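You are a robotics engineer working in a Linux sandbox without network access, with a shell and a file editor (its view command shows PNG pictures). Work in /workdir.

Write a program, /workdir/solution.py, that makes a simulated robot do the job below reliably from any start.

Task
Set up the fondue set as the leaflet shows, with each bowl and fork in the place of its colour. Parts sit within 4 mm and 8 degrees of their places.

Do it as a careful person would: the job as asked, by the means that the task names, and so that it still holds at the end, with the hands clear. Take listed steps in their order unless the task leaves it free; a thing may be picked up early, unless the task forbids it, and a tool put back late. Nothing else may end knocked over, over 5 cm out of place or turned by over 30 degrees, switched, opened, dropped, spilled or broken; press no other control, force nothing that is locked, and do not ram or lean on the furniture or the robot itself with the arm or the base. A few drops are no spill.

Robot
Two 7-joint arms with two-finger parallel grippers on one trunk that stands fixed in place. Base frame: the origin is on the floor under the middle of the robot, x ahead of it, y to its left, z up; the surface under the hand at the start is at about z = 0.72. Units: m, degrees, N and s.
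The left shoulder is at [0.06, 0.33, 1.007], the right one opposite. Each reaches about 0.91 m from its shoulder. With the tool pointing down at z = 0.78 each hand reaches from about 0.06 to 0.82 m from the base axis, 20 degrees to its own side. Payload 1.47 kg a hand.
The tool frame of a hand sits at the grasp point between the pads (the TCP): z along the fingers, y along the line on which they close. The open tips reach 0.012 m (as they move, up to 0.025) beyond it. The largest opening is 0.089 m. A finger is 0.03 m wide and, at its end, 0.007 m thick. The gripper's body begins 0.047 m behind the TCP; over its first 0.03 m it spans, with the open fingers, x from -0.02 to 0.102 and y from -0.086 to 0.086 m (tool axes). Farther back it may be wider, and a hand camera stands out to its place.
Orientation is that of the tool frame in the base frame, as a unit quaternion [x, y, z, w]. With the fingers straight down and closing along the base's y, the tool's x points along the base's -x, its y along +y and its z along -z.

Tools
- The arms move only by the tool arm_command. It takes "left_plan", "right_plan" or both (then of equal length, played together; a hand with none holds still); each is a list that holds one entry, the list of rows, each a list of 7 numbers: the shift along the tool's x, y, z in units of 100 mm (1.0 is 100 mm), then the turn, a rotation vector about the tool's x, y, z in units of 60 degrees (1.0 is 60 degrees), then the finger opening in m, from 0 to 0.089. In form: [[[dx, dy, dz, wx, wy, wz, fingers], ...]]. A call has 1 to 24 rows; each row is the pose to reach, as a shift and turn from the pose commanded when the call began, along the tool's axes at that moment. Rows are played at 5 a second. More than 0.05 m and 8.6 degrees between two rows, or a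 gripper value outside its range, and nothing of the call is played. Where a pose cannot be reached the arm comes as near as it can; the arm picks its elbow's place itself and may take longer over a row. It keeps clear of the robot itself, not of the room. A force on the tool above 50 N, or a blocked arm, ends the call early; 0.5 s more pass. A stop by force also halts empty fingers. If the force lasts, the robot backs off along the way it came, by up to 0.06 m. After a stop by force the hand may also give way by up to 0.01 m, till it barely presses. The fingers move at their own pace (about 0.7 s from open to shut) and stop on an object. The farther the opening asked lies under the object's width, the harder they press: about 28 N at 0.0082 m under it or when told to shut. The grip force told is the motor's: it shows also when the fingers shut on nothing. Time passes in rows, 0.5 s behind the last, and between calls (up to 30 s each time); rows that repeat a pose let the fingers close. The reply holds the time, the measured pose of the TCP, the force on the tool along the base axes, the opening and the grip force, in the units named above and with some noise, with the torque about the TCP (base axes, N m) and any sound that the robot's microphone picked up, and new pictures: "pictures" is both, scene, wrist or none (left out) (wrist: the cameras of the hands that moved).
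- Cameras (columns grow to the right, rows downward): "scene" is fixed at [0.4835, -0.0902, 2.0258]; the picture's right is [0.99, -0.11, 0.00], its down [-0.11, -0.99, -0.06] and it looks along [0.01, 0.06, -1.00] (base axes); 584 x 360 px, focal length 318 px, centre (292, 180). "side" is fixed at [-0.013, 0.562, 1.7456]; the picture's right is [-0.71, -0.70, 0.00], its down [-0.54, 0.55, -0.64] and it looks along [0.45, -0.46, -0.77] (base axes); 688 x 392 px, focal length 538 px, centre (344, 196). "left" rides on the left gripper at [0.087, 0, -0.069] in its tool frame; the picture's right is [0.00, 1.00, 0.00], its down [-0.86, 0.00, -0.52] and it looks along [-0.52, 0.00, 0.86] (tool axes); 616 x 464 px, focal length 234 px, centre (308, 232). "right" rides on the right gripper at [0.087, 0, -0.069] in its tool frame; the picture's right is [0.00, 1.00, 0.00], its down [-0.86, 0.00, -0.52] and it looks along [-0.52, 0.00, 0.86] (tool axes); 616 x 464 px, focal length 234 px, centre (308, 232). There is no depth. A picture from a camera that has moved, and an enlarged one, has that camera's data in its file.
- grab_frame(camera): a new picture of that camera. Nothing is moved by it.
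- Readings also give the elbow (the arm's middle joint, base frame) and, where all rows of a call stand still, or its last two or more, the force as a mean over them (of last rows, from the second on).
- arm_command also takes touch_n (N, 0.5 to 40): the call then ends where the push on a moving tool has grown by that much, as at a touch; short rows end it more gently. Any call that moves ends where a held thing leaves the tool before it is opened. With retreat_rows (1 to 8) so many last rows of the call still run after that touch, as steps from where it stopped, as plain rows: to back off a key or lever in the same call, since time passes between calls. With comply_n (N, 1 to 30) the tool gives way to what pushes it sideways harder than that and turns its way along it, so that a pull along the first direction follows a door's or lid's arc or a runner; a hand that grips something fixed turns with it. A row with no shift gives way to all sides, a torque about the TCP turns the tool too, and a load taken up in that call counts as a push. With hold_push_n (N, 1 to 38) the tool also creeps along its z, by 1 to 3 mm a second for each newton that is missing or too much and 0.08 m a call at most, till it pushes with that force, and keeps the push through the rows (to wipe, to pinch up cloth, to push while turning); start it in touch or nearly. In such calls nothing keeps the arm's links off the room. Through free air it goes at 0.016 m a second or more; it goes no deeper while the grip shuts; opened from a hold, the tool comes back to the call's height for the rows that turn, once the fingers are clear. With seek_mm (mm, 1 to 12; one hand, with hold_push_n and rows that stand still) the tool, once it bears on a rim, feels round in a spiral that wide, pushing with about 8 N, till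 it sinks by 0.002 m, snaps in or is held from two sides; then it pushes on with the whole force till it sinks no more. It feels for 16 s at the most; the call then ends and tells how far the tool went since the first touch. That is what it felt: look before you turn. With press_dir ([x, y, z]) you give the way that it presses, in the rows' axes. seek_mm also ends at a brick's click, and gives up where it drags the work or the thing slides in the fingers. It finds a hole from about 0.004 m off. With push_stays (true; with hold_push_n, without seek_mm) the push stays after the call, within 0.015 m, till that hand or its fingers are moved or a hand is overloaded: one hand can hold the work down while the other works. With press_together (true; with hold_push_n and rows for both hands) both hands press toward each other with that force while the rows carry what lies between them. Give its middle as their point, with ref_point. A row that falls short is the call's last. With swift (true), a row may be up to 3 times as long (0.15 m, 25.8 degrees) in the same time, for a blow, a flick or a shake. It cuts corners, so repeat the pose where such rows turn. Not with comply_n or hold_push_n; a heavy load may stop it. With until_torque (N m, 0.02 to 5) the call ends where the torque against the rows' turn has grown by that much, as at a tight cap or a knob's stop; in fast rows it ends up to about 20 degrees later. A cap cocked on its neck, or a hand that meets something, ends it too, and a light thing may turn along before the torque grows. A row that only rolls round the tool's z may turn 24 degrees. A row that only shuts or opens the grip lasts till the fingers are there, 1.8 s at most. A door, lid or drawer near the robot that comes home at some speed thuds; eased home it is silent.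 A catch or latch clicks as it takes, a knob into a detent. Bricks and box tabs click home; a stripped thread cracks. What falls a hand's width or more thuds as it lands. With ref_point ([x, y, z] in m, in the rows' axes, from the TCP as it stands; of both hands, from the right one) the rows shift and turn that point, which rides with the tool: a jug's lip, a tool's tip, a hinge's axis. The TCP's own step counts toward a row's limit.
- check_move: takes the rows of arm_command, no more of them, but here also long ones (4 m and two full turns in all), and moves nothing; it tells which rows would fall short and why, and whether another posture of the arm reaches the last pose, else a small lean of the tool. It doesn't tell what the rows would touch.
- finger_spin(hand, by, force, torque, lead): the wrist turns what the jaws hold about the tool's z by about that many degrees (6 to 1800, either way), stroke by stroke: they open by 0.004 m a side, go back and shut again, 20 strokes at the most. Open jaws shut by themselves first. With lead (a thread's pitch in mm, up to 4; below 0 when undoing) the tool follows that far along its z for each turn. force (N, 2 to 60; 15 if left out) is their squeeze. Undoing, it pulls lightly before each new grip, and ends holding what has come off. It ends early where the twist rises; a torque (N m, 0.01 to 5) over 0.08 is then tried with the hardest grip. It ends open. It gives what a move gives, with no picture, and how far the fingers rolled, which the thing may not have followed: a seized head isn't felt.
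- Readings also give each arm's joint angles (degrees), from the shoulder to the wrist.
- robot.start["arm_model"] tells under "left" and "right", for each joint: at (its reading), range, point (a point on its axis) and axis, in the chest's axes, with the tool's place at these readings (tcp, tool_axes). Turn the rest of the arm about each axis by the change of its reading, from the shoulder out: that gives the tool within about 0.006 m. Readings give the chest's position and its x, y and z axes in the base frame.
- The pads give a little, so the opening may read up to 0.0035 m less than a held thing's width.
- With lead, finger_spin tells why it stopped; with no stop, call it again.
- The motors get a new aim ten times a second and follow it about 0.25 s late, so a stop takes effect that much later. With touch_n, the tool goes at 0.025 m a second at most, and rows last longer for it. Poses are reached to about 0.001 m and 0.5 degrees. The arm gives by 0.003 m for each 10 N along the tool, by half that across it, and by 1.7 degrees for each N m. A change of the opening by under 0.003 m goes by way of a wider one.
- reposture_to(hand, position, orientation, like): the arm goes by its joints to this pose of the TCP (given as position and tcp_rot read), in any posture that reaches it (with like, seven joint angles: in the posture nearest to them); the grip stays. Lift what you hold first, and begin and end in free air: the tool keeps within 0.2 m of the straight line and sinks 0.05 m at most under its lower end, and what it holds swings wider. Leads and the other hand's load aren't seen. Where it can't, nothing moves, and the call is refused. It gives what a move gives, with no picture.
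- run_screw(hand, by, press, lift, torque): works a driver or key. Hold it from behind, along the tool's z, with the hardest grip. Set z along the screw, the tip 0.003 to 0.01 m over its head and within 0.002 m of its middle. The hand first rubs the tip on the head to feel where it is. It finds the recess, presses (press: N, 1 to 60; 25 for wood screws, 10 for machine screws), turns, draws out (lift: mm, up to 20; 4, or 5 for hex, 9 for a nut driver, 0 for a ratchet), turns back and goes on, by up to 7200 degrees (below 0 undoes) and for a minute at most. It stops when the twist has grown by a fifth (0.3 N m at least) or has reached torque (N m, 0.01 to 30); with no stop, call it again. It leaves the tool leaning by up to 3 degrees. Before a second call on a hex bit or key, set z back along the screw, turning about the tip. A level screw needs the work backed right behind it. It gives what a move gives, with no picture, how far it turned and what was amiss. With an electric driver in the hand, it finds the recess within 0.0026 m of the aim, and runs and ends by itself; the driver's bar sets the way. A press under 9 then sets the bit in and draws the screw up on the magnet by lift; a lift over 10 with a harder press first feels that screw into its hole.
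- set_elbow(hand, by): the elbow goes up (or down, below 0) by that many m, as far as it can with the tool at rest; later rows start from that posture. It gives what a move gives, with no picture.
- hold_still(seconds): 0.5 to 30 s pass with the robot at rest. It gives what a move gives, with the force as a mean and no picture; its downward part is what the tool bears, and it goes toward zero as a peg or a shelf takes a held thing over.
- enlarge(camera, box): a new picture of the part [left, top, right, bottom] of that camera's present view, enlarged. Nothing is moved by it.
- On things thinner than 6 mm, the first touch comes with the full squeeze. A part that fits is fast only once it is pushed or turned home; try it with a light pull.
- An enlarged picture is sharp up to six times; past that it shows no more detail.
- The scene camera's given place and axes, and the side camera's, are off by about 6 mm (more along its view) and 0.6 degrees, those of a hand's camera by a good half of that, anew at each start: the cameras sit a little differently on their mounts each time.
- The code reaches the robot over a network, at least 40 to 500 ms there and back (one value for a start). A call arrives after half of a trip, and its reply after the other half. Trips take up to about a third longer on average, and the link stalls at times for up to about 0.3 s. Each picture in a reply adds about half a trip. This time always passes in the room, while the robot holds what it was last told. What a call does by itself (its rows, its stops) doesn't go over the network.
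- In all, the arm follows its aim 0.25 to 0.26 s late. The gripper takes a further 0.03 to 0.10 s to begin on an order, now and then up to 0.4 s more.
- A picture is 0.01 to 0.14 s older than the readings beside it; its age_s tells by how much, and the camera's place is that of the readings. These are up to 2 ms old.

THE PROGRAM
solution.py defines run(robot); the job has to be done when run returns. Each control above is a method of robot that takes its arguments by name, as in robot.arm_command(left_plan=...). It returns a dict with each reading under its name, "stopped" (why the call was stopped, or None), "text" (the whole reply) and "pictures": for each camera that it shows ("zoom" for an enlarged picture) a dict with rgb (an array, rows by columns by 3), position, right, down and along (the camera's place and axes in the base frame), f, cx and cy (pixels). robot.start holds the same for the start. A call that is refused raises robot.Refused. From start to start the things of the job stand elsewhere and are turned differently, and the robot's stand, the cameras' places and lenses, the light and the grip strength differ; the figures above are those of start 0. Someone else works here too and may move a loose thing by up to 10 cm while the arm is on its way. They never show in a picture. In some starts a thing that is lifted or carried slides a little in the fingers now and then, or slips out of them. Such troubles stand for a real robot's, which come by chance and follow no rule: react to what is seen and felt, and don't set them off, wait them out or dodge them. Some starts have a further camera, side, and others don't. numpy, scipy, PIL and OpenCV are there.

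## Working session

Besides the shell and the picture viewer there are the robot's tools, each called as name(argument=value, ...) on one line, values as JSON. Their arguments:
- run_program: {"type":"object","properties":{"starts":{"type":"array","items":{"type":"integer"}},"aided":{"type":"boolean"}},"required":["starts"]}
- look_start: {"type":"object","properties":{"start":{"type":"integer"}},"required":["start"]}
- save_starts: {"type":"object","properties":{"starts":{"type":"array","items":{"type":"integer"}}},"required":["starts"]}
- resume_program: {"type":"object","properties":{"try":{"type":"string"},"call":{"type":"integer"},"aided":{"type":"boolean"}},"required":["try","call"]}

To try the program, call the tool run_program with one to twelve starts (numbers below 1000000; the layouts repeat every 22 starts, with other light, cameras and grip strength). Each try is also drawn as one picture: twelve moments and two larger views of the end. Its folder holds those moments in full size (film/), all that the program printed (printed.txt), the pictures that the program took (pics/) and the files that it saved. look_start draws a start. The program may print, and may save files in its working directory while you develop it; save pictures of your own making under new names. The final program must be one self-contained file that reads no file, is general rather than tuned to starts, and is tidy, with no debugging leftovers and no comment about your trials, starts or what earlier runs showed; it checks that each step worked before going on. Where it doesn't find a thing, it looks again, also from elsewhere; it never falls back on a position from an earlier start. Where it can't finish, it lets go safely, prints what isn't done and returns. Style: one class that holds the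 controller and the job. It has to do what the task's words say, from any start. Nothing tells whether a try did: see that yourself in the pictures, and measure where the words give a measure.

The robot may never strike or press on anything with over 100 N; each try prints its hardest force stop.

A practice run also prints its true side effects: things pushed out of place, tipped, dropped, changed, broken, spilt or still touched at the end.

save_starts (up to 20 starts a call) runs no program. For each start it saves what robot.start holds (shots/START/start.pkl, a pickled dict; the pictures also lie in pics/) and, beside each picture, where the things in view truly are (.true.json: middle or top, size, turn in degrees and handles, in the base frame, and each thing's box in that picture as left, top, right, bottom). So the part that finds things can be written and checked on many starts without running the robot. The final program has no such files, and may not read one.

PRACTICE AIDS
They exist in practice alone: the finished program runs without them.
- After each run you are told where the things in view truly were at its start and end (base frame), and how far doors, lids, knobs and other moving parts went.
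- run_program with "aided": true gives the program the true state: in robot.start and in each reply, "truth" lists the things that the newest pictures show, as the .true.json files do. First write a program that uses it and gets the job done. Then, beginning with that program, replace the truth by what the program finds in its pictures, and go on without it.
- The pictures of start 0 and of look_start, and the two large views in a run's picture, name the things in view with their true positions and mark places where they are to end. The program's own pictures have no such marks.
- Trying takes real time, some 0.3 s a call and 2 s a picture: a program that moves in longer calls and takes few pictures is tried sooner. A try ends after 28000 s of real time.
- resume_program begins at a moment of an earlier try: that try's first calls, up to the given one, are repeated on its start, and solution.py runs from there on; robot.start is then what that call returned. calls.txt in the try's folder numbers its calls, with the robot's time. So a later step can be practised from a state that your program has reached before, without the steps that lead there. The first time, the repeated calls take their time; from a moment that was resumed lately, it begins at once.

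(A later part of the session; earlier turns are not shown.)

```bash
cd /workdir; cat src/e_plan.py
```

```text
# ---------------------------------------------------------------- planning

ROOM = 0.014    # how much wider than a part the fingers open around it
HOVER = 0.025   # how high over its seat a part is measured before it is set in
BALL = unit(np.array([way for way in itertools.product((-1, 0, 1), repeat=3) if any(way)], float))


@functools.lru_cache(maxsize=None)
def grasps_of_kind(name):
    """The ways to hold a kind of part, but for the swing about its axis."""
    grasps = []
    for option, lean in itertools.product(KINDS[name].grips, range(-170, 181, 10)):
        pad = np.stack(np.meshgrid(np.linspace(-0.5, 0.5, 34) * PAD_WIDTH, 0, fingertip(option.width) - np.arange(31) * MM),
                       -1).reshape(-1, 3)
        leaned = apply(tool_pose([0, 0, 0, 0, lean, 0]), pad)
        rise = option.low - leaned[:, 2].min() if abs(lean) <= 90 else option.high - leaned[:, 2].max()
        touching = (leaned[:, 2] + rise < option.high) & (leaned[:, 2] + rise > max(option.low, 0))
        hidden = 38 < lean < 65 and SHAPES[name].slender
        grasps += [Record(place=tool_pose([-leaned[touching, 0].mean(), side * option.radius, rise, 0, lean, 0]),
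                          width=option.width, contact=pad[touching].mean(axis=0), cost=option.cost + 0.7 * hidden)
                   for side in ((1, -1) if option.radius else (0,))]
    return grasps


def grasps_of(part):
    """The ways to hold a part as it lies: the tool's pose in the part's axes, the pads' middle, width and cost."""
    grasps, up = [], part.pose[2, :3]
    swings = np.array([pose(angles=heading(up) + swing) for swing in range(0, 360, 10)])
    floor = skin_at(part)[:, 2].min() + 0.5 * MM if up[2] < 0.9 else 0
    for grasp in grasps_of_kind(part.kind):
        for place in swings @ grasp.place:
            slant, steep = up @ place[:3, 1], -up @ place[:3, 2]
            if abs(slant) < 0.4 and steep > 0.3:
                sunk = max(0, floor - apply(part.pose @ place, fingers(round(grasp.width / MM))[1])[:, 2].min())
                grasps.append(Record(**{**vars(grasp), 'place': shifted(place, up * sunk),
                                        'cost': grasp.cost + 2 * (1 - steep) + 8 * slant ** 2}))
    return grasps


def way_in(tool):
    """The most nearly upward direction in which open fingers come off what is between them."""
    return unit(UP - tool[2, 1] * tool[:3, 1])


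def arm_skin(shoulder, tools, opening, load=np.zeros((0, 3))):
    """Points on the hand, wrist and forearm, and on the load, for each of the tool's poses."""
    skin = np.vstack([fingers(round(opening / MM))[1], PALM_SKIN, load])
    posture = arm_posture(shoulder, tools)
    joints = [posture.wrist + part * (posture.elbow - posture.wrist) for part in (0, 0.25, 0.5)]
    joints.append(tools[:, :3, 3] - WRIST[1] * tools[:, :3, 2])
    return np.concatenate([skin @ tools[:, :3, :3].transpose(0, 2, 1) + tools[:, None, :3, 3]]
                          + [joint[:, None] + 0.06 * BALL for joint in joints], axis=1)


def free_room(points, things, limit):
    """The least distance from the points to the table and the things, up to the limit."""
    columns = np.ascontiguousarray(points.reshape(-1, 3).T)
    low, high = columns.min(axis=1), columns.max(axis=1)
    limit = min(limit, low[2] - TABLE)
    for thing, solid in ((thing, solid) for thing in things for solid in thing.shape.solids):
        place = thing.pose @ solid.place
        centre, half = place[:3, 3], np.abs(place[:3, :3]) @ solid.half + max(limit, 0)
        if (centre - half < high).all() and (centre + half > low).all():
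            near = columns
            for axis in (2, 0, 1):
                near = near.compress(np.abs(near[axis] - centre[axis]) < half[axis], axis=1)
            limit = distance_to(solid, unapply(place, near.T)).min(initial=limit)
    return limit


def crowding(shoulder, tool, opening, things):
    """The cost of coming down on a part with the tool, by how close the hand comes to the things."""
    heights = np.array([0, 0.012, 0.025, 0.045, 0.07, 0.1])
    points = arm_skin(shoulder, shifted(np.tile(tool, (6, 1, 1)), heights[:, None] * way_in(tool)), opening)
    tips = points[0, :len(fingers(round(opening / MM))[1])]
    tips[:, 2] = np.maximum(tips[:, 2], tips[:, 2].min() + 7 * MM)
    tight = free_room(tips, things, 0.006)
    wide = free_room(points[:, len(tips):], things, 0.015) if tight > 0.002 else 0
    tight = free_room(points[1:, :len(tips)], things, tight) if wide > 0.003 else 0
    return ((0.006 - tight) / 0.003) ** 2 + ((0.015 - wide) / 0.009) ** 2 if tight > 0.002 else np.inf


def effort(shoulder, tools, rise):
    """The strain of working at each of the tool's poses and at a height above it."""
    costs = [strain(arm_posture(shoulder, shifted(tools, UP * height))) for height in (-0.005, rise)]
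    return np.maximum(*costs) + 0.6 * (1 + tools[:, 2, 2])


def best_move(part, goals, shoulders, others, spoilt, limit=np.inf, held=None):
    """The cheapest hand, grasp and goal by which the part goes to one of the goals in a single move.

    The first of the shoulders' hands is preferred, and tool poses that went wrong earlier are avoided."""
    grasps = [held] if held else grasps_of(part)
    places = np.array([grasp.place for grasp in grasps]).reshape(-1, 4, 4)
    rise = 2 * HOVER + max(goals[0].depth, KINDS[part.kind].depth if part.base else 0)
    best, known = None, {}

    def surcharge(hand, tool, width, obstacles):
        key = hand, width, len(obstacles), (np.round(tool * 500) + 0.0).tobytes()
        if key not in known:
            known[key] = crowding(shoulders[hand], tool, width + ROOM, obstacles) + sum(
                3 for earlier in spoilt if length(earlier[:3, 3] - tool[:3, 3]) < 0.02
                and length(turn_of(between(earlier, tool))) < 25)
        return known[key]

    for rank, (hand, shoulder) in enumerate(shoulders.items() if grasps else ()):
        picks = part.pose @ places
        puts = np.array([goal.pose for goal in goals])[:, None] @ places
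        costs = (effort(shoulder, puts.reshape(-1, 4, 4), rise).reshape(len(goals), -1)
                 + (0 if held else effort(shoulder, picks, rise)) + [grasp.cost for grasp in grasps]
                 + angle(picks[:, :3, 0], puts[..., :3, 0]) / 400 + 0.3 * rank)
        for goal, index in zip(*np.unravel_index(np.argsort(costs, axis=None), costs.shape)):
            cost, width = costs[goal, index], grasps[index].width
            if cost >= 0.85 * limit - 0.05:
                break
            cost += 0 if held else surcharge(hand, picks[index], width, others + [part])
            if cost < limit:
                cost += surcharge(hand, puts[goal, index], width, others)
            if cost < limit:
                best, limit = Record(hand=hand, grasp=grasps[index], goal=goals[goal], cost=cost), cost
    return best


def path_through(shoulder, corners, step):
    """Tool poses along corners given as coordinates whose swing is counted from the arm's own direction."""
    pieces = [np.linspace(start, end, 1 + int(max(1, np.ceil(length((end - start)[:3]) / step),
                                                  np.ceil((length((end - start)[3:]) + 200 * length((end - start)[:2]))
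                                                          / (200 * step)))))[1:]
              for start, end in zip(corners[:-1], corners[1:])]
    coordinates = np.vstack(pieces)
    coordinates[:, 3] += heading(coordinates[:, :3] - shoulder)
    return tool_pose(coordinates)


def clear_path(shoulder, start, end, opening, load, things, step):
    """A short and low way between two poses of the tool on which the arm and its load touch nothing."""
    ends = np.array([coordinates_of(start), coordinates_of(end)])
    ends[:, 3] = wrapped(ends[:, 3] - heading(ends[:, :3] - shoulder))
    inward = np.c_[unit((shoulder - ends[:, :3]) * [1, 1, 0]), np.zeros((2, 3))]
    routes = [ends]
    for height, pull, drawn in itertools.product(np.arange(0.78, 1.13, 0.025), (0, 0.04, 0.1), (0, 0.1, 0.2)):
        tops = ends + pull * inward
        tops[:, 2] = np.maximum(ends[:, 2], height)
        middle = tops.mean(axis=0) + drawn * inward.mean(axis=0)
        for bend in (0, 0.5):
            middle[4] += bend * (15 - middle[4])
            routes.append(np.array([ends[0], tops[0], middle, tops[1], ends[1]]))
    routes.sort(key=lambda route: length(np.diff(route[:, :3], axis=0)).sum() + np.abs(np.diff(route[:, 4])).sum() / 900)
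    at_ends = free_room(arm_skin(shoulder, np.array([start, end]), opening, load), things, 0.02)
    for margin, spare in ((0.015, 0.0), (0.007, 0.0), (0.003, 0.15)):
        for route in routes:
            tools = path_through(shoulder, route, 0.02)
            if (np.isfinite(strain(arm_posture(shoulder, tools), spare)).all() and free_room(
                    arm_skin(shoulder, tools, opening, load), things, margin) >= min(margin, at_ends - 2 * MM)):
                return path_through(shoulder, route, step)
    return None


def resting(thing, tilt, turn, height):
    """The pose in which a thing, tilted and turned, rests at a height with its coloured part over the origin."""
    place = pose(axes='xz', angles=(tilt, turn))
    return shifted(place, np.r_[-apply(place, thing.shape.coat)[:, :2].mean(axis=0),
                                height - apply(place, thing.shape.skin)[:, 2].min()])


def stances_of(thing):
    """The ways in which a thing can stand on the table or the tray. The leaflet faces the robot."""
    if thing.kind not in KINDS:
        return [resting(thing, 0, turn, TABLE) for turn in range(-180, 180, 4) if thing.kind != 'leaflet' or abs(turn) < 45]
    return [resting(thing, 0, turn, TABLE + (0.016 if thing.kind == 'ring' else 0.004))
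            for turn in range(0, KINDS[thing.kind].period or 1, 10)]


def falls_of(part):
    """The ways in which a part may lie after a fall, on the table or on the board."""
    if part.shape.slender:
        turns = [(90, turn) for turn in range(0, 360, 6)]
    else:
        turns = [(tilt, turn) for tilt in range(0, 181, 30)
                 for turn in np.linspace(0, 360, 1 + int(15 * np.sin(np.radians(tilt))), endpoint=False)]
    return [resting(part, tilt, turn, TABLE + height) for tilt, turn in turns for height in (0.003, 0.024)]


def misplacement(part, place):
    """How far (m) a part is from a pose, and by how many degrees it is tilted and spun."""
    change, period = between(place, part.pose), KINDS[part.kind].period
    on_axis = part.shape.middle * UP
    return (length(apply(change, on_axis) - on_axis), angle(change[:3, 2], UP),
            abs(wrapped(heading(change[:3, 0]), period)) if period else 0)
```

```bash
cd /workdir; sed -n 1,290p src/f_job.py
```

```text
# ---------------------------------------------------------------- the job

SURE = 0.42
# The spots that each hand looks at first, and the areas (middle, radius) in which things are sought first.
SURVEY = {'right': [(0.42, -0.45, TABLE), (0.72, -0.45, TABLE), (0.86, -0.10, 0.82), (0.52, -0.06, TABLE)],
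          'left': [(0.44, 0.24, TABLE), (0.73, 0.27, TABLE), (0.86, 0.02, 0.82)]}
AREAS = {'board': ((0.57, -0.05, TABLE), 0.3), 'leaflet': ((0.88, -0.03, TABLE), 0.25)}
WHOLE_TABLE = ((0.6, -0.1, TABLE), 0.65)
PARKING = {'right': tool_pose([0.33, -0.55, 1.12, -30, 0, 0]), 'left': tool_pose([0.33, 0.55, 1.12, 30, 0, 0])}
LINE_OF_SIGHT = np.array([-np.sin(np.radians(15)), 0, np.cos(np.radians(15))])


class FondueSetter:
    """Drives the arms and sets up the fondue set. A step that goes wrong raises RuntimeError."""

    def __init__(self, robot):
        self.robot = robot
        self.reading = robot.start
        self.shoulders = {hand: np.add(robot.start['arm_model'][hand]['point'][0], robot.start['chest position'])
                          for hand in HANDS}
        self.lenses = {hand: robot.start['pictures'][hand] for hand in HANDS}
        self.cameras = {hand: between(self.tool(hand), camera_pose(self.lenses[hand])) for hand in HANDS}
        self.mounts = {hand: np.eye(4) for hand in HANDS}
        self.openings = dict.fromkeys(HANDS, WIDEST)
        self.active = None
        self.load = None
        self.spoilt = []
        self.vacated = []
        self.parts = [self.new_thing(*step) for step in STEPS]
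        self.things = [self.new_thing(name) for name in ('board', 'rack', 'leaflet', 'tray')] + self.parts
        self.board = self.thing('board')

    @staticmethod
    def new_thing(name, colour=None, carrier=None, seat=None):
        return Record(kind=name, shape=SHAPES[name], colour=colour, carrier=carrier, seat=seat, pose=None, base=None,
                      name=f'{colour} {name}' if name in ('bowl', 'fork') else name, last_seen=None, done=False)

    def thing(self, name):
        return next(thing for thing in self.things if thing.name == name)

    def known(self, but=None):
        return [thing for thing in self.things if thing.pose is not None and thing is not but]

    # ------------------------------------------------------------ moving

    def tool(self, hand):
        result = shifted(np.eye(4), self.reading[f'{hand}_position'])
        result[:3, :3] = Rotation.from_quat(self.reading[f'{hand}_tcp_rot']).as_matrix()
        return result

    def play(self, hand, poses, **options):
        """Takes the tool through the poses and lets it settle. Tells why it stopped early, if it did."""
        poses = [*poses, poses[-1]]
        for first in range(0, len(poses), 24):
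            steps = [between(self.tool(hand), place) for place in poses[first:first + 24]]
            rows = [[*(step[:3, 3] / 0.1).tolist(), *(turn_of(step) / 60).tolist(), self.openings[hand]] for step in steps]
            self.reading = self.robot.arm_command(**{f'{hand}_plan': [rows]}, pictures='none', **options)
            if self.load:
                self.check_load()
            if self.reading['stopped']:
                return self.reading['stopped']
        return None

    def slide(self, hand, target, step=0.02, **options):
        return self.play(hand, glide(self.tool(hand), target, step), **options)

    def set_fingers(self, hand, opening):
        self.openings[hand] = float(opening)
        self.play(hand, [self.tool(hand)] * 2)

    def has_reached(self, hand, target, distance=0.008):
        error = between(self.tool(hand), target)
        return length(error[:3, 3]) < distance and length(turn_of(error)) < 3

    def carried(self):
        """Points on what the hand holds, in the tool's axes."""
        return apply(np.linalg.inv(self.load.grasp.place), self.load.part.shape.skin) if self.load else np.zeros((0, 3))

    def obstacles(self):
        return self.known(self.load and self.load.part)

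    def travel(self, hand, target):
        """Takes the tool to a pose on a way that is clear, with the other arm out of the way."""
        if self.active != hand:
            if self.active:
                self.travel(self.active, PARKING[self.active])
            self.active = hand
        opening = max(self.openings[hand], self.reading[f'{hand}_width'])
        for _ in range(3):
            path = clear_path(self.shoulders[hand], self.tool(hand), target, opening, self.carried(), self.obstacles(),
                              0.025 if self.load else 0.038)
            if path is None:
                break
            self.play(hand, [*path, path[-1]])
            if self.has_reached(hand, target):
                return
            with contextlib.suppress(self.robot.Refused):
                self.reposture(hand, self.tool(hand))
        self.spoilt.append(target)
        raise RuntimeError(f'the {hand} hand found no way')

    def reposture(self, hand, tool):
        """Takes the arm by its joints into its usual posture for a pose of the tool."""
        self.reading = self.robot.reposture_to(
            hand=hand, position=tool[:3, 3].tolist(), orientation=Rotation.from_matrix(tool[:3, :3]).as_quat().tolist(),
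            like=arm_posture(self.shoulders[hand], tool[None]).joints[0].tolist())

    # ------------------------------------------------------------ looking

    def view(self, hand, *points):
        """A picture of the hand's camera, enlarged to the points."""
        lens = self.lenses[hand]
        local = unapply(self.tool(hand) @ self.cameras[hand] @ self.mounts[hand], np.vstack(points))
        pixels = local[:, :2] / np.maximum(local[:, 2:], 0.02) * lens['f'] + [lens['cx'], lens['cy']]
        size = np.array(lens['rgb'].shape[1::-1])
        box = np.r_[np.clip(pixels.min(axis=0) - 10, 0, size - 100), np.clip(pixels.max(axis=0) + 10, 100, size)]
        picture = self.robot.enlarge(camera=hand, box=box.astype(int).tolist())['pictures']['zoom']
        body = Record(pose=camera_pose(picture) @ np.linalg.inv(self.cameras[hand]),
                      shape=Record(solids=fingers(round(self.reading[f'{hand}_width'] / MM))[0]))
        view = make_view(picture, hand, body)
        view.camera = view.given @ self.mounts[hand]
        return view

    def close_view(self, hand, part):
        return self.view(hand, skin_at(part), circle(part.shape.thickness / 2 + 0.02, middle_of(part), 0.01)[0])

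    def look_at(self, spot, radius, hand=None, swing=0, lean=15):
        """A view of the surroundings of a spot, with the tool as near to the swing and lean as the arm allows."""
        spot, distance = np.array(spot), max(0.24, 1.85 * radius)
        hand = self.load.hand if self.load else hand or min(
            HANDS, key=lambda name: length(spot - self.shoulders[name]) - 0.15 * (name == self.active))
        shoulder = self.shoulders[hand]
        choices = np.array(list(itertools.product(range(-90, 91, 15), range(0, 61, 10), (1, 1.25, 1.5))), float)
        tools = tool_pose(np.c_[np.zeros((len(choices), 3)), choices[:, 0] + heading(spot - shoulder), choices[:, 1],
                                np.zeros(len(choices))])
        tools[:, :3, 3] = spot - np.einsum('nij,nj->ni', tools[:, :3, :3],
                                           LINE_OF_SIGHT * distance * choices[:, 2:] + self.cameras[hand][:3, 3])
        costs = (strain(arm_posture(shoulder, tools)) + np.abs(choices[:, 0] - swing) / 40
                 + np.abs(choices[:, 1] - lean) / 20 + 3 * choices[:, 2])
        for index in np.argsort(costs)[:np.isfinite(costs).sum()]:
            if free_room(arm_skin(shoulder, tools[[index]], WIDEST, self.carried()), self.obstacles(), 0.03) >= 0.03:
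                self.openings[hand] = 0.0 if self.load else WIDEST
                self.travel(hand, tools[index])
                return self.view(hand, *(circle(radius, spot + UP * height, 0.02)[0] for height in (0, 0.03)))
        raise RuntimeError(f'the {hand} hand cannot look there')

    def move_to(self, thing, place):
        """Notes a thing's new pose, and that of what sits in it."""
        before, thing.pose = thing.pose, place
        for part in self.known():
            if part.base is thing:
                self.move_to(part, place @ between(before, part.pose))

    def accept(self, thing, found, least=SURE):
        """Takes over the pose at which a thing was found, if that is sure enough. Tells whether it is."""
        if found.sure >= least:
            self.move_to(thing, found.pose)
        return found.sure >= least

    def lose(self, part):
        part.last_seen, part.pose, part.base, part.done = part.pose, None, None, False

    def measure(self, part, views):
        """Corrects the pose of a part at rest by the views, and notes in which seat it is."""
        others = self.known(part)
        if part.base and part.shape.slender:
            found = refine(part, views, others, SEATED, changes(rises=(0, 0.011)), 0.005)
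        else:
            found = refine(part, views, others, LOOSE, LEANING)
        if not self.accept(part, found):
            self.lose(part)
            raise RuntimeError(f'the {part.name} is not where it was')
        self.note_seat(part)

    def note_seat(self, part):
        """Notes whether a part sits in a seat, and whether that is its place."""
        part.base, part.done = None, False
        for base, seat in self.seats_for(part):
            place = self.seat_pose(base, seat)
            distance, tilt, spin = misplacement(part, place)
            if distance < 0.0035 and tilt < 4:
                part.base, part.done = base, (base.name, seat) == (part.carrier, part.seat) and spin < 5
                self.move_to(part, pose(np.r_[middle_of(part)[:2] if part.shape.slender else part.pose[:2, 3], place[2, 3]],
                                        'z', heading(part.pose[:3, 0])))

    def seats_for(self, part):
        """The free seats that a part of this kind fits, as the carrier and the place in it."""
        seats = [(self.thing(other.carrier), other.seat) for other in self.parts if other.kind == part.kind]
        seats += [(self.thing('rack'), seat) for seat in RACK_SEATS.get(part.kind, ())]
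        return [(base, seat) for base, seat in seats if base.pose is not None and (base.done or base.kind not in KINDS)
                and not any(length(other.pose[:3, 3] - self.seat_pose(base, seat)[:3, 3]) < 0.008
                            for other in self.known(part) if other.kind == part.kind)]

    def seat_pose(self, base, seat, spin=0):
        along = heading(base.pose[:3, 1]) if base.kind == 'rack' else heading(self.board.pose[:3, 0])
        return pose(apply(base.pose, np.array(seat) * MM), 'z', along + spin)

    def in_seats(self, part, views, seats):
        """Copies of a part fitted to the views in each of the seats."""
        trials = [placed(part, self.seat_pose(base, seat)) for base, seat in seats]
        return [refine(trial, showing(trial, views), self.known(part), SEATED, reach=0.004) for trial in trials]

    def spot_standing(self, thing, views, centre, radius):
        """Searches the views for a thing as it stands when it is laid out. Tells whether they show it."""
        if thing.kind in RACK_SEATS:
            findings = self.in_seats(thing, views, [seat for seat in self.seats_for(thing) if seat[0].kind == 'rack'])
        else:
            findings = locate(thing, views, self.known(thing), stances_of(thing), np.array(centre), radius)
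        if not findings or not self.accept(thing, surest(findings)):
            return False
        if thing.kind in KINDS:
            self.note_seat(thing)
        return True

    def spot_anyhow(self, part, view, centre, radius):
        """Searches a view for a part in any pose, and makes sure of it from two sides. Tells whether it is found."""
        others = self.known(part)
        findings = (self.in_seats(part, [view], self.seats_for(part))
                    + locate(part, [view], others, falls_of(part), np.array(centre), radius))
        doubted = []
        for found in sorted(findings, key=lambda found: -found.sure):
            middle = middle_of(found)
            if found.sure < 0.25 or len(doubted) == 3:
                break
            if any(length(middle - earlier) < 0.02 for earlier in doubted):
                continue
            views = [self.look_at(middle, part.shape.reach + 0.04, swing=swing, lean=35) for swing in (-55, 55)]
            ray = (view.camera[:3, 3] - middle) / (view.camera[2, 3] - middle[2])
            trials = [placed(part, shifted(found.pose, rise * ray)) for rise in (0, -0.02, 0.02, 0.045, 0.08)]
            found = surest(refine(trial, views + [view], others, FALLEN, reach=0.012) for trial in trials)
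            found = refine(found, views + [view], others, FALLEN, changes(about_x=(0, -20, 20), about_y=(-20, 20)))
            found = surest(refine(trial, views, others, LOOSE, reach=0.004) for trial in lookalikes(found))
            if not crowded(found, others) and self.accept(part, found):
                self.note_seat(part)
                return True
            doubted.append(middle)
        return False

    def find(self, thing):
        """Looks for a thing around where it was last seen, then all over the table. Tells whether it is found."""
        spots = [(spot, 0.25, swing) for swing in (45, -45) for hand in HANDS for spot in SURVEY[hand]]
        last = thing.last_seen if thing.pose is None else thing.pose
        if last is not None:
            near = np.r_[apply(last, thing.shape.middle)[:2], TABLE + 0.02]
            spots.sort(key=lambda entry: length(entry[0] - near))
            spots = [(near, 0.13 + thing.shape.reach, swing) for swing in (0, 70, -70)] + spots
        for spot, radius, swing in spots:
            try:
                view = self.look_at(spot, radius, swing=swing)
                if (self.spot_anyhow(thing, view, spot, radius) if thing.kind in KINDS
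                        else self.spot_standing(thing, [view], spot, radius)):
                    return True
            except RuntimeError as setback:
                print(f'Setback: {setback}.')
        return False

    def check_furniture(self, thing):
        """Measures the board or the rack anew from two sides, and searches for it if it is gone. Gives the views."""
        for _ in range(2):
            views = [self.look_at(middle_of(thing), 0.19, swing=swing, lean=35) for swing in (-40, 40)]
            if self.accept(thing, refine(thing, views, self.known(thing), FLAT, reach=0.012), 0.55):
                break
            if not self.find(thing):
                raise RuntimeError(f'the {thing.name} is not to be seen')
        return views

    def calibrate(self, views):
        """Corrects the mounts of the hand cameras, and so the views, by looking at the board from all sides."""
        close = [self.look_at(middle_of(self.board) - 0.03 * UP, 0.18, hand, swing, lean)
                 for hand in HANDS[::-1] for swing, lean in ((-75, 15), (0, 40), (75, 15))]
        for reach, used in ((0.015, close), (0.006, views + close), (0.003, views + close)):
            fit(self.board, used, [], FLAT, reach, mounts=self.mounts)
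            for view in views + close:
                view.camera = view.given @ self.mounts[view.hand]
        if certainty(self.board, close, []) < 0.6:
            raise RuntimeError('the cameras could not be calibrated on the board')

    def survey(self):
        """Looks the table over and finds all things."""
        views = [self.look_at(spot, 0.25, hand) for hand in HANDS for spot in SURVEY[hand]]
        for thing in [self.board, self.thing('leaflet'), self.thing('rack'),
                      *sorted(self.parts, key=lambda part: -part.shape.reach), self.thing('tray')]:
            found = self.spot_standing(thing, views, *AREAS.get(thing.kind, WHOLE_TABLE))
            if not found and thing.kind in ('board', 'leaflet', 'rack') and not self.find(thing):
                raise RuntimeError(f'the {thing.name} is not to be seen')
            if thing is self.board:
                self.calibrate(views)
            if thing.kind == 'rack':
```

```bash
cd /workdir; sed -n 290,540p src/f_job.py
```

```text
            if thing.kind == 'rack':
                views += [self.look_at(apply(thing.pose, np.array([0.05, 0, 0.06])), 0.19, swing=swing, lean=45)
                          for swing in (-30, 30)]
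        for thing in self.things:
            if thing.pose is None:
                self.find(thing)

    # ------------------------------------------------------------ choosing moves

    def goals_in(self, part, base, seat, spins):
        return [Record(base=base, seat=seat, spin=spin, depth=KINDS[part.kind].depth,
                       pose=self.seat_pose(base, seat, spin)) for spin in spins]

    def stops_for(self, part):
        """Places where a part can wait to be gripped anew, in groups that serve the next move alike."""
        period, others = KINDS[part.kind].period, self.known(part)
        for base, seat in self.seats_for(part):
            for spin in range(0, period or 1, 30):
                yield self.goals_in(part, base, seat, range(spin, spin + 360, period or 10))
        spots = self.vacated + [apply(thing.pose, np.array(spot) * MM) for thing in others
                                for spot in FLAT_SPOTS.get(thing.kind, ())]
        spots.sort(key=lambda spot: length(spot - (0.5, 0, TABLE)))
        stances = [(0, turn) for turn in range(0, period or 1, 30) if not part.shape.slender]
        stances += [(90, turn) for turn in range(0, 360, 30) if part.pose[2, 2] < 0.5]
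        for tilt, turn in stances:
            places = [shifted(resting(part, tilt, turn, 0), spot) for spot in spots]
            free = [place for place in places
                    if free_room(apply(place, part.shape.skin) + 0.012 * UP, others, 0.011) >= 0.011]
            for place in free[:3]:
                yield [Record(base=None, depth=0.0, pose=place @ pose(angles=spin))
                       for spin in range(0, 360, 360 if period == 360 else 10)]

    def plan(self, part, straight=True):
        """The next move for a part: into its place, or to a stop on the way from which that is easier."""
        hands = [self.load.hand] if self.load else sorted(HANDS, key=lambda hand: hand != self.active)
        shoulders, others = {hand: self.shoulders[hand] for hand in hands}, self.known(part)
        held = self.load and self.load.grasp
        finals = self.goals_in(part, self.thing(part.carrier), part.seat, range(0, 360, KINDS[part.kind].period or 10))
        move = best_move(part, finals, shoulders, others, self.spoilt, held=held) if straight else None
        limit, makeshifts = move.cost if move else np.inf, []
        for stops in self.stops_for(part):
            if limit < 4:
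                break
            first = best_move(part, stops, shoulders, others, self.spoilt, limit - 2.5, held)
            if first:
                parked = Record(**{**vars(part), 'pose': first.goal.pose, 'base': first.goal.base})
                second = best_move(parked, finals, self.shoulders, others, self.spoilt, limit - 2 - first.cost)
                makeshifts.append(first)
                if second:
                    move, limit = first, 2 + first.cost + second.cost
        if not move and not makeshifts:
            raise RuntimeError(f'no hand can bring the {part.name} to its place')
        return move or min(makeshifts, key=lambda first: first.cost - 10 * first.goal.pose[2, 2])

    # ------------------------------------------------------------ handling

    def above(self, part, grasp):
        """The tool's pose on its way to a grasp, with the fingertips well over the part."""
        tool = part.pose @ grasp.place
        tips = apply(tool, fingers(round(grasp.width / MM))[1])[:, 2].min()
        return shifted(tool, (skin_at(part)[:, 2].max() - tips + 0.03) * way_in(tool))

    def approach(self, part):
        """Brings an open hand over a part and measures it from there, till the chosen grasp holds good."""
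        for _ in range(4):
            move, base, expected = self.plan(part), part.base, skin_at(part)
            self.openings[move.hand] = move.grasp.width + ROOM
            self.travel(move.hand, self.above(part, move.grasp))
            try:
                self.measure(part, [self.close_view(move.hand, part)])
            except RuntimeError:
                if base and base.kind not in KINDS:
                    self.check_furniture(base)
                raise
            if length(skin_at(part) - expected).max() < 0.012 and np.isfinite(crowding(
                    self.shoulders[move.hand], part.pose @ move.grasp.place, self.openings[move.hand], self.known())):
                return move
        raise RuntimeError(f'the {part.name} cannot be measured')

    def pick(self, part, hand, grasp):
        """Grips a part from above it and lifts it."""
        target = part.pose @ grasp.place
        self.slide(hand, shifted(self.above(part, grasp), -0.02 * way_in(target)))
        self.slide(hand, target, 0.01, touch_n=4)
        if self.has_reached(hand, target, 0.0035):
            self.set_fingers(hand, 0)
        if abs(self.reading[f'{hand}_width'] - grasp.width) > 0.0045:
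            self.spoilt.append(target)
            self.set_fingers(hand, grasp.width + ROOM)
            self.slide(hand, self.above(part, grasp))
            raise RuntimeError(f'the grip on the {part.name} missed')
        grasp.place = grasp.place @ pose(between(target, self.tool(hand))[:3, 3] * [1, 0, 1])
        if not part.base and not part.shape.slender and skin_at(part)[:, 2].min() < TABLE + 0.002 and part.pose[2, 2] > 0.999:
            self.vacated.append(np.r_[part.pose[:2, 3], TABLE])
        rise = HOVER + (KINDS[part.kind].depth if part.base else 0.02)
        self.load = Record(part=part, hand=hand, grasp=grasp, width=self.reading[f'{hand}_width'])
        part.base, part.done = None, False
        if self.slide(hand, shifted(self.tool(hand), rise * UP), 0.01, touch_n=20):
            self.spoilt.append(target)
            self.slide(hand, target, 0.005, touch_n=4)
            self.let_go()
            raise RuntimeError(f'the {part.name} does not come free')

    def check_load(self):
        """Follows the held part with the tool, and notices when the fingers have lost it."""
        load = self.load
        load.part.pose = self.tool(load.hand) @ np.linalg.inv(load.grasp.place)
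        if self.reading[f'{load.hand}_width'] < 0.4 * load.width:
            self.load = None
            self.lose(load.part)
            raise RuntimeError(f'the {load.part.name} slipped out of the fingers')

    def sight_in(self, goal):
        """Measures the seat and the held part in one picture. Tells the tool's pose that seats the part."""
        part, hand, grasp = self.load.part, self.load.hand, self.load.grasp
        view = self.view(hand, skin_at(part), circle(0.07, goal.pose[:3, 3] + goal.depth * UP, 0.01)[0])
        tool, others = view.body.pose, self.known(part)
        part.pose = tool @ np.linalg.inv(grasp.place)
        pads = pose(apply(tool, grasp.contact), 'z', heading(tool[:3, 1]) - 90)
        found = refine(part, [view], others, HELD, changes((0, -0.009), about_y=(0, -8, 8)), frame=pads)
        if found.sure < 0.6:
            slid = changes((0.006, 0, -0.009, -0.018), about_y=(-45, -30, -17, 0, 17, 30, 45))
            found = surest([found, refine(part, [view], others, HELD * [2, 1, 2, 1, 3, 1], slid, frame=pads)])
        if not self.accept(part, found, 0.3):
            raise RuntimeError(f'the {part.name} is not to be seen in the hand')
        grasp.place = between(part.pose, tool)
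        if goal.base:
            furniture = self.board if goal.base.kind in KINDS else goal.base
            if not self.accept(furniture, refine(furniture, [view], self.known(furniture), SHIFTED, reach=0.004), 0.35):
                raise RuntimeError(f'the {furniture.name} is not where it was')
            goal.pose = self.seat_pose(goal.base, goal.seat, goal.spin)
        return goal.pose @ grasp.place

    def set_in(self, seated, depth):
        """Lowers the held part into its seat, and feels around if it lands on the rim. Tells whether it went in."""
        hand = self.load.hand
        line_down = shifted(seated, (depth + 0.006) * UP)
        self.slide(hand, line_down, 0.01, touch_n=4)
        for spiral in (3, 5, None):
            line_down[2, 3] = seated[2, 3] - 0.003
            self.slide(hand, line_down, max(0.002, depth / 18), touch_n=4)
            if spiral and depth and self.tool(hand)[2, 3] - seated[2, 3] > 0.003:
                self.play(hand, [self.tool(hand)] * 6, hold_push_n=4, seek_mm=spiral,
                          press_dir=(-self.tool(hand)[2, :3]).tolist())
            line_down = self.tool(hand)
            if line_down[2, 3] - seated[2, 3] < (0.003 if depth else 0.008):
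                return True
        self.slide(hand, shifted(line_down, (seated[2, 3] + depth + HOVER - line_down[2, 3]) * UP), 0.01, touch_n=20)
        return False

    def put(self, goal):
        """Brings the held part over its goal, sets it down, lets go and looks how it rests."""
        part, hand = self.load.part, self.load.hand
        seated, misses = goal.pose @ self.load.grasp.place, 0
        for _ in range(5):
            if not self.has_reached(hand, shifted(seated, (goal.depth + HOVER) * UP), 0.005):
                self.travel(hand, shifted(seated, (goal.depth + HOVER) * UP))
            seated = self.sight_in(goal)
            if misses == 2 or not np.isfinite(crowding(self.shoulders[hand], seated, self.load.grasp.width + ROOM / 2,
                                                       self.known(part))):
                break
            if self.has_reached(hand, shifted(seated, (goal.depth + HOVER) * UP), 0.006):
                if self.set_in(seated, goal.depth):
                    self.let_go()
                    part.pose, part.base = goal.pose, goal.base
                    self.measure(part, [self.close_view(hand, part)])
                    return
                misses += 1
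        self.spoilt.append(seated)
        raise RuntimeError(f'the {part.name} does not go where it should')

    def let_go(self):
        load, self.load = self.load, None
        self.set_fingers(load.hand, load.grasp.width + ROOM)
        self.slide(load.hand, self.above(load.part, load.grasp), 0.01)

    # ------------------------------------------------------------ the whole job

    def set_up(self, part):
        """Brings a part to its place, starting over after each setback. Tells whether there was one."""
        self.spoilt, setbacks, refusals = [], 0, 0
        for _ in range(14):
            try:
                if self.load:
                    refusals += 1
                    self.check_furniture(self.board)
                    self.put(self.plan(part, straight=refusals % 2).goal)
                elif part.pose is None and not self.find(part):
                    break
                else:
                    move = self.approach(part)
                    if not part.done:
                        self.pick(part, move.hand, move.grasp)
                        self.put(move.goal)
                if part.done:
                    return setbacks > 0
            except (RuntimeError, self.robot.Refused) as setback:
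                print(f'Setback: {setback}.')
                setbacks += 1
        raise RuntimeError(f'the {part.name} could not be set in its place')

    def review(self):
        """Looks at the board from two sides and measures again the parts that should sit on it uncovered."""
        views = self.check_furniture(self.board)
        for part in self.parts:
            cover = KINDS[part.kind].cover
            if part.done and not (cover and self.thing(cover).done):
                try:
                    self.measure(part, views)
                except RuntimeError as setback:
                    print(f'Setback: {setback}.')

    def stand_back(self):
        """Sets down what is still held and takes the hands clear."""
        try:
            if self.load:
                self.put(self.plan(self.load.part, straight=False).goal)
        except RuntimeError:
            if self.load:
                self.slide(self.load.hand, shifted(self.tool(self.load.hand), -0.3 * UP), 0.01, touch_n=4)
                self.let_go()
        self.travel(self.active, PARKING[self.active])

    def work(self):
        try:
            for hand in HANDS[::-1]:
                self.reposture(hand, PARKING[hand])
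            self.survey()
            for _ in range(2 * len(self.parts)):
                to_do = [part for part in self.parts if not part.done]
                if to_do and (self.set_up(to_do[0]) or len(to_do) == 1):
                    self.review()
        except (RuntimeError, self.robot.Refused) as trouble:
            print(f'Stopped: {trouble}.')
        try:
            self.stand_back()
        except (RuntimeError, self.robot.Refused) as trouble:
            print(f'The hands may not be clear: {trouble}.')
        left_over = [part.name for part in self.parts if not part.done]
        print(f'Not done: {", ".join(left_over)}.' if left_over else 'The fondue set is set up.')


def run(robot):
    FondueSetter(robot).work()
```

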